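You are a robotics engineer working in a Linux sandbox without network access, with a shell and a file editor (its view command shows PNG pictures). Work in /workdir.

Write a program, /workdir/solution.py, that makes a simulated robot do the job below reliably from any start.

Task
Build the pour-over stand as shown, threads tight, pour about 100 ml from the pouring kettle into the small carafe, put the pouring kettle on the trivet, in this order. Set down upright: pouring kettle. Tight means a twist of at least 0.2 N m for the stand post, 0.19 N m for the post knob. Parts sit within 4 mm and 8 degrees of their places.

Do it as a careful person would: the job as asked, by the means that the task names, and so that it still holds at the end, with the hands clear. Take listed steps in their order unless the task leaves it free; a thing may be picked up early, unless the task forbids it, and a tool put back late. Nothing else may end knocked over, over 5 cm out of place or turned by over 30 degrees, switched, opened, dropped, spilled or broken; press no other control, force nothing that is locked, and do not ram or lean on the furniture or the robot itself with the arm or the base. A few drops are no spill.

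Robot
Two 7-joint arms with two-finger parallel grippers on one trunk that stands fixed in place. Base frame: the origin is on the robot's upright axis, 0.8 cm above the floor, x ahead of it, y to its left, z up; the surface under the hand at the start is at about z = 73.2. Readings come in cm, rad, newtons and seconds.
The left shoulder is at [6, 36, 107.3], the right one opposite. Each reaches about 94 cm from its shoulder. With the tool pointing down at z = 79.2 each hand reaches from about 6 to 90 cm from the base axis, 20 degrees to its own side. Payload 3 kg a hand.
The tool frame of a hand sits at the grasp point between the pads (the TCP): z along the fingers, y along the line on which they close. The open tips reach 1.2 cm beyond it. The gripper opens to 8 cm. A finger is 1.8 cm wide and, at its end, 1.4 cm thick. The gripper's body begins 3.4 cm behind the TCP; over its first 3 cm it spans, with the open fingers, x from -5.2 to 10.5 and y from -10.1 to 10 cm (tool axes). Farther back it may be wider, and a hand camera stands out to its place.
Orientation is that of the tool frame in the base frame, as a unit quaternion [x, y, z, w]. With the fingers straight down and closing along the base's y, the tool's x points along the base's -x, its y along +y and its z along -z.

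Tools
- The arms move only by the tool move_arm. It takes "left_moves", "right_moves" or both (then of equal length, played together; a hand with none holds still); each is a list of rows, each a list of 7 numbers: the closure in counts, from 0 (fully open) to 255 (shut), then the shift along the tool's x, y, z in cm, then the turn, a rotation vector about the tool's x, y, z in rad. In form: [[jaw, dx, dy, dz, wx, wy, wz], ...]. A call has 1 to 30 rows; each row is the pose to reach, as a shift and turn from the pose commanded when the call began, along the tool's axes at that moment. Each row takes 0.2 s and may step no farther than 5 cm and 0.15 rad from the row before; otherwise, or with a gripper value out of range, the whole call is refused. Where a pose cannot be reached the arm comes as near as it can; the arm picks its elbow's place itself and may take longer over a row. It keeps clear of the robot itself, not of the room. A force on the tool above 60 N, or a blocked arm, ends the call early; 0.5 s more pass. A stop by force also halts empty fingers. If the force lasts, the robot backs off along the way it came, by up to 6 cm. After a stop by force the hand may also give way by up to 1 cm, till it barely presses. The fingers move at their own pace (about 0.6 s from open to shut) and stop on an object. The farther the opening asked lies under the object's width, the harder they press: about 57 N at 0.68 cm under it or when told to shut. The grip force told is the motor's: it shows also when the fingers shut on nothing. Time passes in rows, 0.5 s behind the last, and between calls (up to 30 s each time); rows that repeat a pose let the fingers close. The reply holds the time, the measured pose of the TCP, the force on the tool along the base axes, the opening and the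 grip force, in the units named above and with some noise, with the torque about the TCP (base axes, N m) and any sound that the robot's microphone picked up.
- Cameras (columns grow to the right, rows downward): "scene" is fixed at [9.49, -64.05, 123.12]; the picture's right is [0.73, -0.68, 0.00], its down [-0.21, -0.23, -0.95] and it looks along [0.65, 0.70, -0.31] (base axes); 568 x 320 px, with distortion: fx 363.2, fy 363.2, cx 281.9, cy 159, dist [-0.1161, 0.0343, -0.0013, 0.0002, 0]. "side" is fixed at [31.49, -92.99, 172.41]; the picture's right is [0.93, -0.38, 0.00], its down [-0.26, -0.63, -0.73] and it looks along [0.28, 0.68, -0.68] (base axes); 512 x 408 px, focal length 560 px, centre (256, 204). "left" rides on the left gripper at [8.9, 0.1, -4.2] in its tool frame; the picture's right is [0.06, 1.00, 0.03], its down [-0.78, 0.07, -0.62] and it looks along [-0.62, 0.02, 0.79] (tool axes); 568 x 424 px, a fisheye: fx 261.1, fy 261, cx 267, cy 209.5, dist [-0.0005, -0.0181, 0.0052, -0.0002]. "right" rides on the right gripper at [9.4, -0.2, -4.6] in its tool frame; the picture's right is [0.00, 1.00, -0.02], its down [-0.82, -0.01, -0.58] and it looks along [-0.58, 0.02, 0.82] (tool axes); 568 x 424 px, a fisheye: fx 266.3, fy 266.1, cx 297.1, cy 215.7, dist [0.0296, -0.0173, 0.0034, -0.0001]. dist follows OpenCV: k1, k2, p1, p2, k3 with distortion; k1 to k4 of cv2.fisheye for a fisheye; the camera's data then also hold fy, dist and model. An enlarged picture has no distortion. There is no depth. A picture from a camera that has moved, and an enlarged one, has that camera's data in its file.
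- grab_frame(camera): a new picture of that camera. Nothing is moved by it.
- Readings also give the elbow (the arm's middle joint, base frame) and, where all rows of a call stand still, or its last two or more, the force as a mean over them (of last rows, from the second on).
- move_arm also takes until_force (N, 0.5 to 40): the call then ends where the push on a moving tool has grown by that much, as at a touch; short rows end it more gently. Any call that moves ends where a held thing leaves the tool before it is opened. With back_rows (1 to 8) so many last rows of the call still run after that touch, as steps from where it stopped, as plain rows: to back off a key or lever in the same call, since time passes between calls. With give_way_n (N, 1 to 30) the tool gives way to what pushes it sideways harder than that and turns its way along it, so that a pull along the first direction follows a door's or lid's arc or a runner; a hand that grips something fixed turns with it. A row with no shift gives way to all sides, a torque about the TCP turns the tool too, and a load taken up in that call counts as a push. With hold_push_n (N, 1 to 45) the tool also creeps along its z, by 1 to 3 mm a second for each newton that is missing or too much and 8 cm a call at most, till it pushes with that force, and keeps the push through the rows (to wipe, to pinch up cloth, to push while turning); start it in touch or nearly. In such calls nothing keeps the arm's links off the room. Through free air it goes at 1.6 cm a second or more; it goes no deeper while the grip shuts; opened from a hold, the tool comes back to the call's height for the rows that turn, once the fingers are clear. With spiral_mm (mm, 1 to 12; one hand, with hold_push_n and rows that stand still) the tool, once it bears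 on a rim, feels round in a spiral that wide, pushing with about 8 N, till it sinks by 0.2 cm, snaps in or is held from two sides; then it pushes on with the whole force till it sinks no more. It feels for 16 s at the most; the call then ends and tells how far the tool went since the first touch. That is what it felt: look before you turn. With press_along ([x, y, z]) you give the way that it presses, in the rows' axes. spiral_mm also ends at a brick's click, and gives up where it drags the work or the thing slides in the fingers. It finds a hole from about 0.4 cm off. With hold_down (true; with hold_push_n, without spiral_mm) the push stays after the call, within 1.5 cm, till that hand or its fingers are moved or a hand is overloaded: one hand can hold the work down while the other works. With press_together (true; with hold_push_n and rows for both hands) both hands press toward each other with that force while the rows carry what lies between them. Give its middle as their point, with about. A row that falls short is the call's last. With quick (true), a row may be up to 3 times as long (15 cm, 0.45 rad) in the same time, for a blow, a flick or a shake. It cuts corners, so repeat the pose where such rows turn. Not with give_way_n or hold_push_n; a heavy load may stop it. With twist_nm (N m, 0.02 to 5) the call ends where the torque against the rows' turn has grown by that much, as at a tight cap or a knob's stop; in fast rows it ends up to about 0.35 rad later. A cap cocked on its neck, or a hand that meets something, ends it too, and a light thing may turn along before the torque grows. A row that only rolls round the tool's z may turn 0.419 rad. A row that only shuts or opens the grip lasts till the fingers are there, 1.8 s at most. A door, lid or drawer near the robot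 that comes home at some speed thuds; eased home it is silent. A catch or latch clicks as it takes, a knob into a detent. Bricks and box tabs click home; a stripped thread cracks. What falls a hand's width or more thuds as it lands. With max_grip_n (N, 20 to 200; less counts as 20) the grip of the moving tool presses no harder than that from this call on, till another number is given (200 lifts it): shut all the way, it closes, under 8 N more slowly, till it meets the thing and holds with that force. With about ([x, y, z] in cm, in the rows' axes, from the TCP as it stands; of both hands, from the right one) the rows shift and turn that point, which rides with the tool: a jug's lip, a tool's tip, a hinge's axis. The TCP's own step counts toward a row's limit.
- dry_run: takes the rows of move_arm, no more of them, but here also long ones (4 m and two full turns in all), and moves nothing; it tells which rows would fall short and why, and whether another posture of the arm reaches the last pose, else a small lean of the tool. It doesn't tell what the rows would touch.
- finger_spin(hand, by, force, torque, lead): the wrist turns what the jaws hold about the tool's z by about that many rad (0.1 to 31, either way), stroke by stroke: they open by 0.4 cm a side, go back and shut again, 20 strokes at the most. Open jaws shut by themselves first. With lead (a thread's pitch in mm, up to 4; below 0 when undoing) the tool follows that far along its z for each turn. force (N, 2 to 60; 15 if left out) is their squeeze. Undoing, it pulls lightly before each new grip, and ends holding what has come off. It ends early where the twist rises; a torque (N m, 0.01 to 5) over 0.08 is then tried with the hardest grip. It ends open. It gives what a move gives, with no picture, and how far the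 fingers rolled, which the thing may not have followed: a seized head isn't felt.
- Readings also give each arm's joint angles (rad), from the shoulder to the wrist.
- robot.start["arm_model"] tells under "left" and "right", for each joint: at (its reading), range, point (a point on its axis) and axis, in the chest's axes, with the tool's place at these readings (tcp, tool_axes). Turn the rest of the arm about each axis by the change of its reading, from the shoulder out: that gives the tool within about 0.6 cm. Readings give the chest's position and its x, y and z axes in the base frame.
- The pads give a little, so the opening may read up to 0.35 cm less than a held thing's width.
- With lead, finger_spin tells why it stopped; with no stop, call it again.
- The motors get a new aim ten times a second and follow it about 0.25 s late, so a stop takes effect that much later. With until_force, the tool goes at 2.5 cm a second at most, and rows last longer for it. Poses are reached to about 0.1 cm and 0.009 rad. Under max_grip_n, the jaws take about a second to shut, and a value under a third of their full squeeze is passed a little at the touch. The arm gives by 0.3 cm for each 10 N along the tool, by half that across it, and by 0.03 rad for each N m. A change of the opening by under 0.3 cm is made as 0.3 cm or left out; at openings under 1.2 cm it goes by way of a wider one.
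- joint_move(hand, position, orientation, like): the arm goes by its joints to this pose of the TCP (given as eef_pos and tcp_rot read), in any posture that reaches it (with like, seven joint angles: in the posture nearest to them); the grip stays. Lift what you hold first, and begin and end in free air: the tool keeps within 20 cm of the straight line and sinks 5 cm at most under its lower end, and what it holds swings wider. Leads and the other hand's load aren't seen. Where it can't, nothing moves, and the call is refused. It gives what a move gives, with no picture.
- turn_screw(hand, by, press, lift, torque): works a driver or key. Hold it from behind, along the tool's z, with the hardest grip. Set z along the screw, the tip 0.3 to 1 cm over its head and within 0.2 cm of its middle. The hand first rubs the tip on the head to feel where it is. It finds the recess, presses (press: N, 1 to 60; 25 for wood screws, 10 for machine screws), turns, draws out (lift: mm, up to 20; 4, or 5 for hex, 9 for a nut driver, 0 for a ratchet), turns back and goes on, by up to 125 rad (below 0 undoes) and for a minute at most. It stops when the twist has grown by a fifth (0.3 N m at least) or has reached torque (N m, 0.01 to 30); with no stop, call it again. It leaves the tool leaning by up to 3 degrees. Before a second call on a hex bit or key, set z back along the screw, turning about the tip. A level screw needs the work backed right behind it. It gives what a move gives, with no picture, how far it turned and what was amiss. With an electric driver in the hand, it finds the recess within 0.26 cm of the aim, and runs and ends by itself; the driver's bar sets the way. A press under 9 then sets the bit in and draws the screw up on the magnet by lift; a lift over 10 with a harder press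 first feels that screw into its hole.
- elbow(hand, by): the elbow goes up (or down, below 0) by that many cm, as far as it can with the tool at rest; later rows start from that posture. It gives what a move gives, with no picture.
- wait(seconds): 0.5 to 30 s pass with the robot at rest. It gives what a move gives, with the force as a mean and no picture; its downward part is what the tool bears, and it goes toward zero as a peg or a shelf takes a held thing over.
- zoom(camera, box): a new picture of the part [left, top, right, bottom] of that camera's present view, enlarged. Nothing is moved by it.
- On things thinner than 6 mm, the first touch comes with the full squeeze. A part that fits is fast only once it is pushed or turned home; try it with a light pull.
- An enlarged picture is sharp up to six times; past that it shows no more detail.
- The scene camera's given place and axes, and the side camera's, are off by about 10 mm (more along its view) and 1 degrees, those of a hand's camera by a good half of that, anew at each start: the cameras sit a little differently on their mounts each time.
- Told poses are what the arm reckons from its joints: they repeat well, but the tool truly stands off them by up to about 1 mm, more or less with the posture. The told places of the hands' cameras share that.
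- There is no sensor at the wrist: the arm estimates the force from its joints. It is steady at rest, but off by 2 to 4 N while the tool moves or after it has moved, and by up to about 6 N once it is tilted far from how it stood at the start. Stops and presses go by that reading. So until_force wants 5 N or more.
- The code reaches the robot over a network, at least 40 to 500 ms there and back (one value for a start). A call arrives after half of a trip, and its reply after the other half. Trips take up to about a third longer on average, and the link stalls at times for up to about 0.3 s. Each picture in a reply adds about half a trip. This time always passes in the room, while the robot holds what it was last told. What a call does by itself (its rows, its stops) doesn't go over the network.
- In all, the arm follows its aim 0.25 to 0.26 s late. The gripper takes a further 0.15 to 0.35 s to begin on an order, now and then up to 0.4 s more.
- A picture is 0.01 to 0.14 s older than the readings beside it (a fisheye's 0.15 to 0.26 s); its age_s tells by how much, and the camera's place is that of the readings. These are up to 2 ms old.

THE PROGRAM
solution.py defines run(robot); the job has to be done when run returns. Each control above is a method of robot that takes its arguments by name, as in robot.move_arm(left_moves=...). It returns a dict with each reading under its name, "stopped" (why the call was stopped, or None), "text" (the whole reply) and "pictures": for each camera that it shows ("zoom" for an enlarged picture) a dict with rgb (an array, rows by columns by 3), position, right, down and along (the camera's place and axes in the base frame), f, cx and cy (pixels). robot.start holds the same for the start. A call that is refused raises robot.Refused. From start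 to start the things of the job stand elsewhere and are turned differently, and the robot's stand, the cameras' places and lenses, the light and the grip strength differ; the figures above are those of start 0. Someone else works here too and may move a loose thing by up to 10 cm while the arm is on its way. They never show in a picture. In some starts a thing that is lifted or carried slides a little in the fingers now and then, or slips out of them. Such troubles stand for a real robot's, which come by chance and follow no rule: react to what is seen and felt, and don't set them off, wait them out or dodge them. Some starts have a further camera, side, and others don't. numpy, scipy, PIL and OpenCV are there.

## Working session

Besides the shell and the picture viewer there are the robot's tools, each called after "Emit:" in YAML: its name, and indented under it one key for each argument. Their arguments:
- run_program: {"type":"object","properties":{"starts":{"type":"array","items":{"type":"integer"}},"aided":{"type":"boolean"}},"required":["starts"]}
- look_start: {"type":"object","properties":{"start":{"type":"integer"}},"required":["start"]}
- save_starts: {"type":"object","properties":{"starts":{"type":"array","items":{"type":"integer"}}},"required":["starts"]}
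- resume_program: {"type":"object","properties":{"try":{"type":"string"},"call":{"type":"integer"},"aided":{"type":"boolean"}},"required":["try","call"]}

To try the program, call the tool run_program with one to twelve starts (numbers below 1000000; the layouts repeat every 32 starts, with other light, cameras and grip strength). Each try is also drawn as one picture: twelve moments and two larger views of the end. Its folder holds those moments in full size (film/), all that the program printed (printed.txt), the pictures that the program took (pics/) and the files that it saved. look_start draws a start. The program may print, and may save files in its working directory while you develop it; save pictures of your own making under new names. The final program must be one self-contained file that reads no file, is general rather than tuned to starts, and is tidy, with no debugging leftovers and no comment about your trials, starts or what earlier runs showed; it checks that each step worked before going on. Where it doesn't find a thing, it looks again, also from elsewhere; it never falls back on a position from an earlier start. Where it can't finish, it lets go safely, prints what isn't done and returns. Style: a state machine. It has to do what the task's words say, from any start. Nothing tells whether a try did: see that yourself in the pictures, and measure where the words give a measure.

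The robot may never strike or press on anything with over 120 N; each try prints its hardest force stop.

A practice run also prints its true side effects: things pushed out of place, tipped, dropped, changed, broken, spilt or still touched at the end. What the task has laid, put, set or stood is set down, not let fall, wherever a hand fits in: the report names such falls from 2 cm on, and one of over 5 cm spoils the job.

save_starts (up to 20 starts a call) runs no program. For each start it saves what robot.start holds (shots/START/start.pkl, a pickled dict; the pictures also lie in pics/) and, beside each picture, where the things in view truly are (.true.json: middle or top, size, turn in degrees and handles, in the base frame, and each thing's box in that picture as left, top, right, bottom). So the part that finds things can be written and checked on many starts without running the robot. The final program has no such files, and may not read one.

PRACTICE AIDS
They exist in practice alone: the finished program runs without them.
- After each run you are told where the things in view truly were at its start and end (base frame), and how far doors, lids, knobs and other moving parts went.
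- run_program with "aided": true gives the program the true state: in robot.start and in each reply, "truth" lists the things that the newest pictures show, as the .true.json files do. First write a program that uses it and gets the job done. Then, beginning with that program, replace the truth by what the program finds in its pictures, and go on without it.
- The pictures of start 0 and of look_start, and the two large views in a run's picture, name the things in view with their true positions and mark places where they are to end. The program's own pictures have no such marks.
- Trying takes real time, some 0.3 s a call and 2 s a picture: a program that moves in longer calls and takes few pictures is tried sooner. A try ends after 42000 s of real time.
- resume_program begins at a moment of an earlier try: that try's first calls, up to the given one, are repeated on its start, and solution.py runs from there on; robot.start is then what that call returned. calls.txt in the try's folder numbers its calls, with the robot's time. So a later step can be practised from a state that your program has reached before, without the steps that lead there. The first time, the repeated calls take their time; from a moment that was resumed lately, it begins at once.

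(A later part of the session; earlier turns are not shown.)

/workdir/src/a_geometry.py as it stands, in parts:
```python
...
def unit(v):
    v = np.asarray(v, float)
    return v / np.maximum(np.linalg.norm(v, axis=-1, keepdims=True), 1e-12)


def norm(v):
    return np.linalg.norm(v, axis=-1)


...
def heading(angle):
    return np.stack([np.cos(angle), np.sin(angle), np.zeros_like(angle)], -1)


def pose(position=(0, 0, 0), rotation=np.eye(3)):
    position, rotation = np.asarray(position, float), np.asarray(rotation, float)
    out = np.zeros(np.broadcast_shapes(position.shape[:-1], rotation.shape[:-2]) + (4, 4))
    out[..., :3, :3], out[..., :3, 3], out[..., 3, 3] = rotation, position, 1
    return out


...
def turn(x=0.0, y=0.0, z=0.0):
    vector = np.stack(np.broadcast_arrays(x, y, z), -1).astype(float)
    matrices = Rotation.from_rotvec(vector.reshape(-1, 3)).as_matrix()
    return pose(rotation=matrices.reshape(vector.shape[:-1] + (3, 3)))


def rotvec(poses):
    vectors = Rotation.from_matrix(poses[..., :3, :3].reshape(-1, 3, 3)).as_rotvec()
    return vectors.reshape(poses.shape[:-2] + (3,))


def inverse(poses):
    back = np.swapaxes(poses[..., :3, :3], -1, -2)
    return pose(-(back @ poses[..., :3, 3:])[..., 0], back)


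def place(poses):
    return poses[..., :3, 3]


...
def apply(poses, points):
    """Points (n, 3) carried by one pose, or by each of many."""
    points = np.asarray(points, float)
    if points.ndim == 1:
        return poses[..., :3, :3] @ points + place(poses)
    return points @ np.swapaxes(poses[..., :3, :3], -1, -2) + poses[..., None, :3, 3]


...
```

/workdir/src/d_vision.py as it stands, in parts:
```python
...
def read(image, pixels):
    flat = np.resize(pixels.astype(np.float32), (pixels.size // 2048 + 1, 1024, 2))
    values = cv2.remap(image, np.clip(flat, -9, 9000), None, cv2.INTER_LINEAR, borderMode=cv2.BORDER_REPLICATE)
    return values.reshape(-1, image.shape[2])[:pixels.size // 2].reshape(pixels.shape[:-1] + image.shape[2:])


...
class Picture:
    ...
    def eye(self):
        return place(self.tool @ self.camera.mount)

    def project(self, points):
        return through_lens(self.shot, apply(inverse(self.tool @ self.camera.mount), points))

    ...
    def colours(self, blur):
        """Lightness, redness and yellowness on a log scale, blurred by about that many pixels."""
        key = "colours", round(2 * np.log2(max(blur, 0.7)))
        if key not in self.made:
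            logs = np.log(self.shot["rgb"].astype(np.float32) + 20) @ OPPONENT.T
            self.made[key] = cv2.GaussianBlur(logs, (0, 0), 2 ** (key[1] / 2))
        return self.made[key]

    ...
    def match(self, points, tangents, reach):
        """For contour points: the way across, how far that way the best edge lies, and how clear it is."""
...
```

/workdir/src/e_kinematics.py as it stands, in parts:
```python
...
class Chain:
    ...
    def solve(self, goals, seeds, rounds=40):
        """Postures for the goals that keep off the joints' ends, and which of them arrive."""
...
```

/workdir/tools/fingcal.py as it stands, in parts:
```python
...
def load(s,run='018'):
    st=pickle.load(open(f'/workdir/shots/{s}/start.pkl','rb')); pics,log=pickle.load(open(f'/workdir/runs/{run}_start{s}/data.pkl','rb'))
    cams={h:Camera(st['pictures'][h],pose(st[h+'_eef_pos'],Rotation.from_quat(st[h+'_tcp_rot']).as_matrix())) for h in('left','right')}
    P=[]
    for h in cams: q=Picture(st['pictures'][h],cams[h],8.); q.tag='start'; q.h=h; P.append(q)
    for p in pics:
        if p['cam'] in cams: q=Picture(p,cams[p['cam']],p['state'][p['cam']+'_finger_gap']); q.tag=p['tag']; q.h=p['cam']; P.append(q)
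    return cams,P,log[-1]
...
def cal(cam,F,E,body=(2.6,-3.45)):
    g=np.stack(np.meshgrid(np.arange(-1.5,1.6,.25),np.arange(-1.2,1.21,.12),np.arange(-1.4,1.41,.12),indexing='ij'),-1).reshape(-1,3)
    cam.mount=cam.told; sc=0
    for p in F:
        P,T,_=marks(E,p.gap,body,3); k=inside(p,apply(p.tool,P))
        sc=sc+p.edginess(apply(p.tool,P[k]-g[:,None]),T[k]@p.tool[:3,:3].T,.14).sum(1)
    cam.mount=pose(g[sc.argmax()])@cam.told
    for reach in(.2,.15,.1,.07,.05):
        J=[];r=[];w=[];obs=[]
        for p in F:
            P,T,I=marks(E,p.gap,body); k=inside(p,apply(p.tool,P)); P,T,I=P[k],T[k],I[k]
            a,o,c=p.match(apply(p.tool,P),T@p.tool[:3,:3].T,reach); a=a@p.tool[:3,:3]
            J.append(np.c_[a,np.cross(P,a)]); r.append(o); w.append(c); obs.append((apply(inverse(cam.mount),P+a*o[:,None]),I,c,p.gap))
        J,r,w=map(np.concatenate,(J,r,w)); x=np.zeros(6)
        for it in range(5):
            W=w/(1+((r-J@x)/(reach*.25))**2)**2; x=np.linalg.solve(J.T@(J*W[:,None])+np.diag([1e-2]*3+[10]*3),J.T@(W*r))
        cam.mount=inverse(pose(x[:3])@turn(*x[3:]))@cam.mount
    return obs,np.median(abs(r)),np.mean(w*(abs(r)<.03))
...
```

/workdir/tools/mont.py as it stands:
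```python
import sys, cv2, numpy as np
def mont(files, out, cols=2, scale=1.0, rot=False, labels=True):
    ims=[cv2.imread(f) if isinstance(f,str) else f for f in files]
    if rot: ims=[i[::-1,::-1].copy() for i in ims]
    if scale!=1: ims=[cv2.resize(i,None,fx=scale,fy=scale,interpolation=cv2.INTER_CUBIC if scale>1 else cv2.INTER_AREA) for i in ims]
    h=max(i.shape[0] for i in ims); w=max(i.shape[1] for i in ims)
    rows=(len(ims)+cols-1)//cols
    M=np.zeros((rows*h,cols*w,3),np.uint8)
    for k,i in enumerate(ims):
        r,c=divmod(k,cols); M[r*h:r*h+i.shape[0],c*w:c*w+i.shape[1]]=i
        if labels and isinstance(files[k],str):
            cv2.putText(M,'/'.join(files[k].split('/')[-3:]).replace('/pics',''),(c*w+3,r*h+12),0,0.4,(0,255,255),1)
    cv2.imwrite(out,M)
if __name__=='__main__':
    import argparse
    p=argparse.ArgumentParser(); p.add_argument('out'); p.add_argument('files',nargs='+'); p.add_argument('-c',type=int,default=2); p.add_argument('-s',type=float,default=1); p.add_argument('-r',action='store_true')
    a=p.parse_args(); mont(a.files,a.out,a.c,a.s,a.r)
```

View /workdir/tmp/a.png

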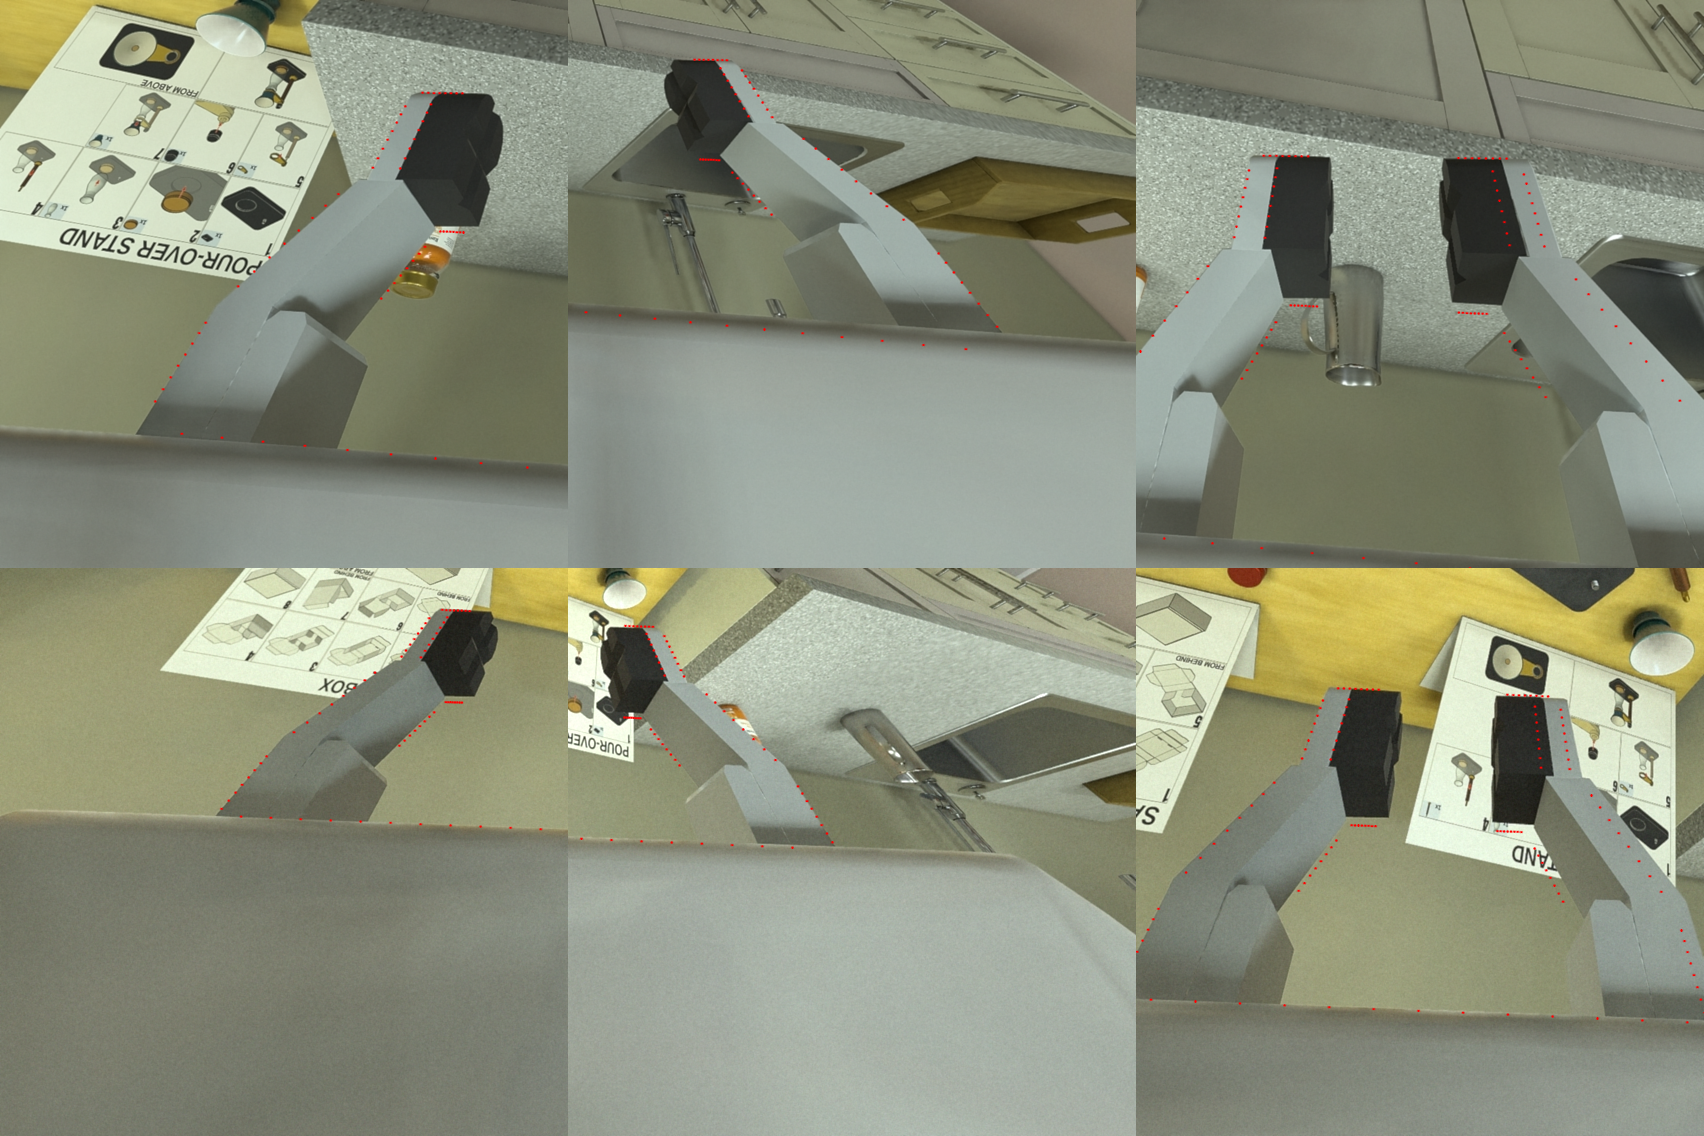

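```bash
cd /workdir && cat > tools/fingmodel.py <<'EOF'
from fingcal import *
from scipy.optimize import least_squares
def model(m):
    return np.array([[(m[0],m[1],-.35),(m[0],m[1],.85)],[(m[2],m[3],-.35),(m[2],m[3],.8)],[(m[4],.3,m[5]),(m[4],1.2,m[5])],[(m[6],.2,m[7]),(m[6],.75,m[7])],
      [(m[8],m[9],-.7),(m[8],m[10],-2.0)],[(m[11],m[12],-2.3),(m[11],m[12],-3.1)],[(m[13],m[14],-.6),(m[13],m[15],-1.5)]]),(m[16],m[17])
m0=np.array([.875,.91,.875,1.395,.875,1.04,-.875,-.47,1.0,1.64,2.44,1.0,2.53,-1.0,.95,1.5,2.6,-3.5]); m=m0.copy()
def ring(p,c):
    a=heading(np.arange(48)*np.pi/24); r=np.arange(4.1,4.95,.01)
    for it,reach in enumerate((.8,.4,.2)):
        X=c+a*5.0-UP*.3; ac,o,cl=p.match(X,np.cross(UP,a),reach); d=np.linalg.lstsq(ac[:,:2]*cl[:,None],o*cl,rcond=None)[0]; c=c+[*d,0]
    for it in range(2):
        r=np.arange(-.22,.22,.01) if it==0 else np.arange(-.15,.15,.01); r0=np.full(48,4.6) if it==0 else A@np.linalg.lstsq(A,rr,rcond=None)[0]
        v=read(p.colours(1.5),p.project(c+a[:,None]*(r0[:,None]+r)[...,None])); v=v[...,0]+v[...,2]; v=np.maximum(v-(v.max(1)+np.median(v,1))[:,None]/2,0)
        rr=r0+(v*r).sum(1)/v.sum(1); A=np.c_[np.ones(48),a[:,:2]]
    return apply(inverse(p.tool@p.camera.mount),c+a*rr[:,None])
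for rnd in range(2):
    D=[]
    for s in range(12):
        cams,P,T=load(s)
        for h,cam in cams.items():
            F=[p for p in P if p.tag=='fing' and p.h==h]; obs,med,f=cal(cam,F,*model(m))
            t=T['trivet']; c=np.array(t['top']) if 'top' in t else np.array(t['centre'])+[0,0,.37]
            R=[(p.tool,ring(p,c)) for p in P if p.tag=='trivet' and p.h==h]
            D.append((s,h,cam,obs,R,c,f))
    def res1(g,x,d):
        s,h,cam,obs,R,c,f=d; M=pose(x[:3])@turn(*(x[3:6]/20))@cam.mount; E,body=model(g); out=[]
        for X,I,cl,gap in obs:
            EE=np.concatenate([E+[0,gap/2,0],[[(body[0],0,body[1]),(body[0],1,body[1])]]]); L=EE[I[:,0]]*np.c_[np.ones(len(I)),I[:,1],np.ones(len(I))][:,None]
            ray=X@M[:3,:3].T; n=unit(np.cross(ray,L[:,1]-L[:,0])); out.append(np.sum(n*(L[:,0]-place(M)),-1)*cl/.006)
        for tool,X in R:
            C=tool@M; ray=X@C[:3,:3].T; Q=place(C)+ray*((c[2]+x[8]-C[2,3])/ray[:,2])[:,None]; out.append((norm(Q-c-x[6:9])-g[18])/.03)
        out.append(x[6:9]/.08)
        return np.concatenate(out)
    g=np.r_[m,4.6]; X=np.zeros((len(D),9))
    for it in range(8):
        n=19+9*len(D); Hh=np.zeros((n,n)); b=np.zeros(n); Hh[:18,:18]+=np.eye(18)/.15**2; b[:18]+=(g[:18]-m0)/.15**2
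        for k,d in enumerate(D):
            v=np.r_[g,X[k]]; r=res1(g,X[k],d); J=np.array([(res1((v+e)[:19],(v+e)[19:],d)-r)/1e-5 for e in np.eye(28)*1e-5]).T
            W=1/(1+(r/1.5)**2); idx=np.r_[:19,19+9*k:28+9*k]; Hh[np.ix_(idx,idx)]+=J.T@(J*W[:,None]); b[idx]+=J.T@(W*r)
        dx=-np.linalg.solve(Hh,b); g+=dx[:19]; X+=dx[19:].reshape(-1,9)
    m=g[:18]; print(np.round(g,3).tolist()); print(np.round(np.sqrt(np.diag(np.linalg.inv(Hh)))[:19],3).tolist())
errs=[]
for s in range(12):
    cams,P,T=load(s)
    for h,cam in cams.items():
        F=[p for p in P if p.tag=='fing' and p.h==h]; obs,med,f=cal(cam,F,*model(m)); errs.append(np.r_[place(cam.mount)-place(cam.told),np.degrees(rotvec(inverse(cam.told)@cam.mount))])
        t=T['trivet']; c=np.array(t['top']) if 'top' in t else np.array(t['centre'])+[0,0,.37]; o=[]
        for p in P:
            if p.tag=='trivet' and p.h==h:
                C=p.tool@cam.mount; ray=ring(p,c)@C[:3,:3].T
                o.append(least_squares(lambda x:norm(place(C)+ray*((c[2]+x[2]-C[2,3])/ray[:,2])[:,None]-c-x)-g[18],np.zeros(3)).x)
        print(s,h[0],round(med,3),round(f,2),np.round(np.array(o)*100).astype(int).tolist())
print(np.round(np.mean(errs,0),2),np.round(np.std(errs,0),2))
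EOF
cd tools; time python fingmodel.py
```

```text
[0.886, 0.941, 0.907, 1.42, 0.936, 1.06, -0.544, -0.568, 0.982, 1.643, 2.485, 1.056, 2.523, -1.031, 0.942, 1.5, 1.937, -3.41, 4.594]
[0.009, 0.001, 0.009, 0.001, 0.015, 0.028, 0.018, 0.027, 0.01, 0.017, 0.017, 0.01, 0.001, 0.012, 0.018, 0.018, 0.016, 0.026, 0.003]
[0.873, 0.941, 0.884, 1.428, 0.728, 1.209, -0.785, -0.464, 0.969, 1.649, 2.494, 1.038, 2.524, -0.942, 0.891, 1.368, 1.497, -3.33, 4.59]
[0.009, 0.001, 0.009, 0.001, 0.013, 0.026, 0.016, 0.026, 0.009, 0.017, 0.016, 0.009, 0.001, 0.009, 0.014, 0.014, 0.014, 0.025, 0.003]
0 l 0.004 0.94 []
0 r 0.005 0.94 [[17, 9, 20], [-10, -7, 4], [-16, 9, 5], [0, 0, -21]]
1 l 0.004 0.91 []
1 r 0.005 0.93 [[1, 23, 10], [-3, 3, -5], [-11, 0, -1], [-13, 13, -14]]
2 l 0.005 0.92 []
2 r 0.004 0.91 [[-7, -6, -3], [-9, 4, -1], [-3, 4, 0], [-8, -6, -1]]
3 l 0.004 0.93 [[4, -5, 0], [12, 0, -1], [8, -5, 10], [17, 3, 12]]
3 r 0.005 0.88 [[4, 10, 2], [20, 3, 1], [16, -7, 2], [6, 5, -4]]
4 l 0.005 0.92 [[-1, -2, -9], [3, -23, 9], [-15, -13, 0], [-20, -7, 5]]
4 r 0.005 0.9 [[-5, -10, 4], [-2, -29, 11], [-18, -17, 2], [-6, -13, 5]]
5 l 0.005 0.9 [[13, -12, -1], [10, 4, -5], [10, 1, -5], [-11, -15, -5]]
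5 r 0.004 0.89 [[6, -2, 15], [7, 3, 0], [9, -2, 1], [9, -4, 6]]
6 l 0.005 0.93 []
6 r 0.003 0.92 [[-6, -3, -4], [-3, 5, -4], [7, 2, 1], [-4, -4, 6]]
7 l 0.006 0.92 [[24, 8, -6], [-17, -18, -7], [-9, 35, -5], [32, 15, 0]]
7 r 0.004 0.87 [[-5, -2, 2], [-9, 10, -1], [-3, 4, 3], [-8, 7, 12]]
8 l 0.006 0.87 []
8 r 0.005 0.91 [[-2, 10, 1], [-4, 11, 7], [-2, 15, 2], [3, 10, 0]]
9 l 0.004 0.94 []
9 r 0.004 0.95 [[-17, -5, -4], [-5, 3, -5], [-12, -7, -5], [-22, 2, 6]]
10 l 0.004 0.94 [[-6, -1, 7], [-11, -9, 8], [-6, -10, 18], [2, -13, 18]]
10 r 0.005 0.9 [[0, -2, -6], [-9, 2, -6], [-4, 1, -3], [-1, 5, -3]]
11 l 0.005 0.85 [[-2, -4, -6], [-8, 5, -5], [12, 3, 0], [-1, -9, -2]]
11 r 0.005 0.89 [[-4, -8, -1], [0, 5, -7], [11, 2, 1], [-4, 0, 2]]
[-0.21  0.    0.23  0.01  0.19  0.03] [0.46 0.3  0.45 0.44 0.36 0.37]
real	0m18.191s
user	0m18.556s
sys	0m0.255s
```

```bash
cd /workdir/tools && python - <<'EOF'
s=open('fingcal.py').read()
s=s.replace("I,c,p.gap))","I,c,p.gap,p.shot['f']))")
open('fingcal.py','w').write(s)
s=open('fingmodel.py').read()
s=s.replace("for X,I,cl,gap in obs:","for X,I,cl,gap,ff in obs:\n            gap=gap+g[19]*(gap>7); X=X/X[:,2:]+[g[20]/ff,g[21]/ff,0]")
s=s.replace("g=np.r_[m,4.6]","g=np.r_[m,4.6,0,0,0]").replace("19+9","22+9").replace("[:19]","[:22]").replace("[19:]","[22:]").replace("np.eye(28)","np.eye(31)").replace("np.r_[:19,","np.r_[:22,").replace(":28+9",":31+9").replace("range(8):\n        n=","range(25):\n        n=")
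s=s.replace("errs=[]","""for k,d in enumerate(D[:24]):
    r=res1(g,X[k],d); i=0; o=[]
    for Xx,I,cl,gap,ff in d[3]:
        rr=r[i:i+len(I)]; i+=len(I); o.append([int(round(np.median(rr[(I[:,0]==a)&(I[:,1]==b)])*6)) for b in(1,-1) for a in range(8) if ((I[:,0]==a)&(I[:,1]==b)).any()])
    if k in(1,3,8,14): print(d[0],d[1],[x[3] for x in d[3]],o)
errs=[]""")
open('fingmodel.py','w').write(s)
EOF
python fingmodel.py | head -8
```

```text
[1.403, 0.794, 1.421, 1.238, 1.405, 0.865, 0.02, -0.647, 1.493, 1.382, 2.223, 1.564, 2.253, -0.405, 0.764, 1.301, 2.295, -3.288, 4.572, -0.454, -0.078, 0.23]
[0.025, 0.006, 0.025, 0.008, 0.026, 0.029, 0.032, 0.027, 0.025, 0.021, 0.021, 0.024, 0.011, 0.032, 0.019, 0.019, 0.024, 0.026, 0.003, 0.019, 0.037, 0.048]
[1.457, 0.758, 1.44, 1.217, 1.597, 0.707, -0.103, -0.61, 1.508, 1.336, 2.195, 1.587, 2.221, -0.314, 0.695, 1.2, 1.948, -3.25, 4.575, -0.371, -0.071, 0.123]
[0.026, 0.007, 0.026, 0.008, 0.029, 0.029, 0.034, 0.027, 0.026, 0.022, 0.022, 0.026, 0.012, 0.033, 0.018, 0.018, 0.026, 0.026, 0.003, 0.021, 0.056, 0.069]
0 right [8.0, 8.0, 2.05] [[-9, -2, 8, -7, 2, 2, 2, -6], [-6, -10, -17, 11, 1, 2, 7, -5], [-2, 12, 1, 3, 2, -2, -15, -6, -8, -3, -12, 2, 5, -9]]
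1 right [8.0, 8.0, 2.05] [[-3, 16, 0, 5, -2, 0, -2, -7], [-2, 10, 2, -1, -1, 2, 1, 8], [15, 8, 3, -1, -12, -18, 9, -2, 5, 14, 1, 2, 9]]
4 left [8.0, 8.0, 1.95] [[-10, 15, 6, 8, 10, 6, -3, -1], [-4, -18, -12, 10, 8, -3, 5, 12], [-24, -6, -14, 3, -2, -1, -1, 5, -7, -3, 15, 8, 6, 6, -4]]
7 left [8.0, 8.0, 2.07] [[-8, 1, 0, 7, 1, -1, -7, -3], [10, 2, -9, -4, 1, 0, 3, 4], [4, 1, 10, -3, -1, 9, 3, 2, 0, 12, 1, -2, 5, 26]]
```

```bash
cd /workdir/tools && python - <<'EOF'
s=open('fingmodel.py').read()
s=s.replace("gap=gap+g[19]*(gap>7);","gap=8+x[10] if gap>7 else 2+x[9];")
s=s.replace("out.append(x[6:9]/.08)","out.append(np.r_[x[6:9]/.08,x[9]/.3,x[10]/SG,g[19]/.01,(g[0]+g[6])/.1,(g[8]+g[13])/.1]); out.append((place(M)-place(cam.told))/.45)")
s=s.replace("22+9","22+11").replace("np.eye(31)","np.eye(33)").replace(":31+9",":33+11").replace("reshape(-1,9)","reshape(-1,11)").replace("(len(D),9)","(len(D),11)").replace("for rnd in range(2)","SG=float(sys.argv[1])\nfor rnd in range(2)")
s=s.replace("    if k in(1,3,8,14): print(d[0],d[1],[x[3] for x in d[3]],o)","    print(d[0],d[1],d[3][2][3],np.round(X[k],2),np.round(np.median(abs(r[:i]))*.006,4),np.round(np.std(r[i:-11])*.03,3) if d[4] else '')\nsys.exit()")
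open('fingmodel2.py','w').write(s)
EOF
python fingmodel2.py .01; python fingmodel2.py .15 | sed -n '3p;5,14p'
```

```text
[0.943, 0.862, 0.962, 1.335, 1.091, 1.029, -0.471, -0.503, 1.042, 1.593, 2.432, 1.114, 2.414, -0.995, 0.942, 1.489, 1.834, -3.282, 4.574, 0.0, -0.005, 0.272]
[0.009, 0.008, 0.009, 0.009, 0.017, 0.025, 0.019, 0.025, 0.009, 0.016, 0.016, 0.009, 0.01, 0.012, 0.015, 0.015, 0.017, 0.025, 0.003, 0.002, 0.035, 0.047]
[0.881, 0.909, 0.895, 1.391, 0.762, 1.215, -0.79, -0.421, 0.978, 1.629, 2.484, 1.04, 2.486, -0.956, 0.897, 1.378, 1.453, -3.271, 4.579, 0.0, -0.168, 0.224]
[0.007, 0.007, 0.008, 0.008, 0.014, 0.024, 0.014, 0.024, 0.007, 0.015, 0.015, 0.008, 0.009, 0.009, 0.013, 0.013, 0.012, 0.025, 0.003, 0.002, 0.036, 0.045]
0 left 2.08 [ 0.01 -0.02 -0.05 -0.07 -0.05 -0.18  0.    0.    0.    0.09  0.  ] 0.0042 
0 right 2.05 [ 0.03  0.04 -0.04  0.13  0.02  0.29 -0.1   0.01  0.14  0.08  0.01] 0.0045 0.096
1 left 1.97 [-0.01 -0.04 -0.02 -0.08  0.05 -0.2   0.    0.    0.   -0.01 -0.02] 0.004 
1 right 2.05 [-0.   -0.04 -0.01 -0.06 -0.1  -0.21 -0.08  0.05  0.01  0.08 -0.  ] 0.0044 0.076
2 left 2.05 [ 0.   -0.   -0.02 -0.01 -0.08 -0.07  0.    0.    0.    0.06 -0.01] 0.0049 
2 right 1.98 [ 0.    0.04 -0.03  0.07 -0.04  0.23 -0.06  0.01  0.01 -0.    0.  ] 0.0036 0.015
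3 left 2.02 [ 0.02 -0.03 -0.05 -0.11  0.04 -0.3   0.1  -0.01 -0.06  0.05 -0.01] 0.0041 0.038
3 right 2.05 [-0.    0.04 -0.02  0.13 -0.03  0.31  0.15  0.01  0.    0.06 -0.02] 0.0044 0.026
4 left 1.95 [ 0.03 -0.02 -0.06  0.01 -0.07 -0.09 -0.07 -0.16  0.12 -0.04  0.03] 0.0048 0.029
4 right 2.0 [ 0.03 -0.03 -0.06 -0.08  0.06 -0.2  -0.09 -0.21  0.14  0.02  0.01] 0.0043 0.031
5 left 2.04 [ 0.02 -0.03 -0.04 -0.11 -0.17 -0.23  0.09 -0.02  0.11  0.06  0.02] 0.004 0.056
5 right 2.04 [ 0.01 -0.01 -0.01 -0.05 -0.09 -0.14  0.09 -0.    0.04  0.06 -0.01] 0.0037 0.019
6 left 1.98 [-0.01  0.05 -0.04  0.06 -0.12  0.16  0.    0.    0.    0.02  0.01] 0.0037 
6 right 2.06 [ 0.01 -0.04 -0.04 -0.12 -0.03 -0.26 -0.    0.02 -0.03  0.09  0.  ] 0.0031 0.018
7 left 2.07 [ 0.02 -0.04 -0.05 -0.1   0.08 -0.23 -0.04  0.07  0.02  0.1   0.01] 0.0038 0.024
7 right 1.96 [ 0.03 -0.03 -0.07 -0.14  0.   -0.27 -0.05  0.06 -0.   -0.02 -0.  ] 0.0033 0.033
8 left 2.05 [-0.    0.04 -0.03  0.1  -0.06  0.26  0.    0.    0.    0.08 -0.02] 0.0036 
8 right 1.98 [ 0.02 -0.03 -0.07 -0.13  0.02 -0.26 -0.03  0.11  0.01  0.01  0.  ] 0.0051 0.011
9 left 1.95 [ 0.    0.04 -0.03  0.07 -0.09  0.2   0.    0.    0.   -0.01  0.01] 0.0041 
9 right 1.98 [ 0.01 -0.03 -0.03 -0.06 -0.08 -0.19 -0.11 -0.02 -0.03  0.   -0.  ] 0.0039 0.021
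10 left 2.05 [ 0.    0.05 -0.05  0.09  0.04  0.2  -0.07 -0.07  0.06  0.08 -0.  ] 0.0045 0.035
10 right 1.99 [ 0.02 -0.04 -0.05 -0.09 -0.03 -0.25 -0.04  0.01 -0.04  0.03 -0.  ] 0.0032 0.025
11 left 2.03 [ 0.02 -0.03 -0.05 -0.21  0.05 -0.34 -0.    0.02 -0.05  0.07 -0.  ] 0.0042 0.024
11 right 2.03 [-0.01 -0.04 -0.02 -0.08 -0.14 -0.21  0.03  0.03 -0.02  0.07  0.01] 0.0041 0.033
[0.883, 0.914, 0.896, 1.397, 0.779, 1.204, -0.786, -0.423, 0.976, 1.639, 2.493, 1.04, 2.493, -0.956, 0.904, 1.384, 1.438, -3.27, 4.579, 0.0, -0.173, 0.208]
0 left 2.08 [ 0.01 -0.02 -0.04 -0.07 -0.05 -0.18  0.    0.    0.    0.08 -0.  ] 0.0044 
0 right 2.05 [ 0.03  0.04 -0.04  0.12  0.02  0.27 -0.09  0.01  0.14  0.07 -0.  ] 0.0042 0.095
1 left 1.97 [ 0.01 -0.03 -0.03 -0.07  0.1  -0.17  0.    0.    0.   -0.02 -0.01] 0.0041 
1 right 2.05 [-0.01 -0.03 -0.01 -0.04 -0.11 -0.2  -0.08  0.05  0.01  0.07 -0.02] 0.004 0.077
2 left 2.05 [-0.01 -0.   -0.02 -0.   -0.05 -0.05  0.    0.    0.    0.04 -0.03] 0.0046 
2 right 1.98 [-0.    0.04 -0.03  0.07 -0.04  0.21 -0.06  0.01  0.01 -0.01 -0.01] 0.0036 0.015
3 left 2.02 [ 0.02 -0.03 -0.04 -0.1   0.04 -0.28  0.1  -0.01 -0.06  0.03 -0.02] 0.0042 0.038
3 right 2.05 [-0.01  0.03 -0.02  0.12 -0.02  0.28  0.14  0.01  0.    0.04 -0.04] 0.0042 0.026
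4 left 1.95 [ 0.03 -0.02 -0.06  0.01 -0.07 -0.08 -0.07 -0.16  0.12 -0.05  0.03] 0.0048 0.029
4 right 2.0 [ 0.03 -0.03 -0.06 -0.07  0.06 -0.18 -0.09 -0.21  0.14  0.01  0.  ] 0.0042 0.03
```

```bash
cd /workdir/tools && python - <<'EOF'
s=open('fingmodel2.py').read()
s=s.replace("gap=8+x[10] if gap>7 else 2+x[9];","gap=8+x[10] if gap>7 else gap+x[9];").replace("x[9]/.3","x[9]/.003").replace("range(2):\n    D","range(4):\n    D").replace(",(g[0]+g[6])/.1,(g[8]+g[13])/.1",",g[20]/.01,g[21]/.01")
s=s.replace("m=m0.copy()","m0=np.array([0.881, 0.93, 0.895, 1.41, 0.762, 1.215, -0.79, -0.44, 0.978, 1.64, 2.49, 1.04, 2.51, -0.956, 0.897, 1.378, 1.453, -3.3]); m=m0.copy()")
s=s.replace("\nsys.exit()","").replace("    print(d[0],d[1],d[3][2][3]","    if 0: print(d[0],d[1],d[3][2][3]")
open('fingmodel3.py','w').write(s)
EOF
python fingmodel3.py .003 | sed -n '5p;7p;9,40p' | grep -v '\[\]'
```

```text
[0.873, 0.943, 0.883, 1.432, 0.713, 1.214, -0.815, -0.455, 0.975, 1.644, 2.488, 1.038, 2.526, -0.942, 0.889, 1.369, 1.404, -3.321, 4.59, 0.0, -0.0, 0.0]
[0.873, 0.943, 0.883, 1.432, 0.712, 1.215, -0.813, -0.455, 0.975, 1.644, 2.487, 1.038, 2.526, -0.942, 0.889, 1.369, 1.405, -3.321, 4.59, 0.0, -0.0, 0.0]
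0 r 0.005 0.95 [[17, 9, 20], [-10, -6, 4], [-15, 10, 5], [0, -1, -21]]
1 r 0.004 0.93 [[5, 22, 10], [-5, 0, -4], [-12, 4, 0], [-5, 12, -14]]
2 r 0.004 0.9 [[-6, -6, -3], [-9, 3, -1], [-3, 5, 1], [-6, -6, -1]]
3 l 0.004 0.93 [[4, -5, 0], [13, 0, 0], [8, -6, 10], [16, 4, 12]]
3 r 0.005 0.88 [[8, 10, 2], [19, 0, 1], [15, -4, 3], [12, 5, -3]]
4 l 0.005 0.92 [[-1, -2, -8], [3, -22, 10], [-14, -13, 1], [-20, -8, 5]]
4 r 0.005 0.9 [[-7, -10, 4], [-1, -27, 11], [-16, -19, 3], [-11, -13, 5]]
5 l 0.005 0.9 [[17, -12, -1], [8, 0, -4], [9, 5, -4], [-4, -15, -4]]
5 r 0.004 0.9 [[9, -2, 16], [5, 1, 0], [8, 1, 1], [15, -4, 6]]
6 r 0.003 0.92 [[-5, -4, -3], [-4, 4, -3], [7, 3, 2], [-2, -5, 7]]
7 l 0.006 0.91 [[17, 9, -7], [-13, -12, -8], [-7, 28, -5], [20, 13, -1]]
7 r 0.004 0.88 [[-8, -2, 2], [-7, 13, -1], [-1, 1, 3], [-14, 8, 12]]
8 r 0.005 0.9 [[-5, 10, 1], [-2, 13, 7], [-1, 12, 2], [-2, 11, 0]]
9 r 0.004 0.95 [[-15, -5, -4], [-6, 2, -4], [-13, -6, -5], [-19, 2, 7]]
10 l 0.004 0.93 [[-6, -2, 8], [-11, -8, 8], [-6, -10, 19], [2, -13, 19]]
10 r 0.005 0.91 [[0, -1, -6], [-8, 2, -6], [-4, 0, -3], [-2, 5, -3]]
11 l 0.005 0.85 [[-2, -4, -6], [-8, 5, -5], [13, 2, 1], [-2, -9, -2]]
11 r 0.005 0.89 [[1, -8, 0], [-3, 1, -6], [9, 7, 1], [5, -1, 3]]
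[-0.2   0.    0.23  0.01  0.19  0.03] [0.46 0.3  0.45 0.46 0.36 0.37]
```

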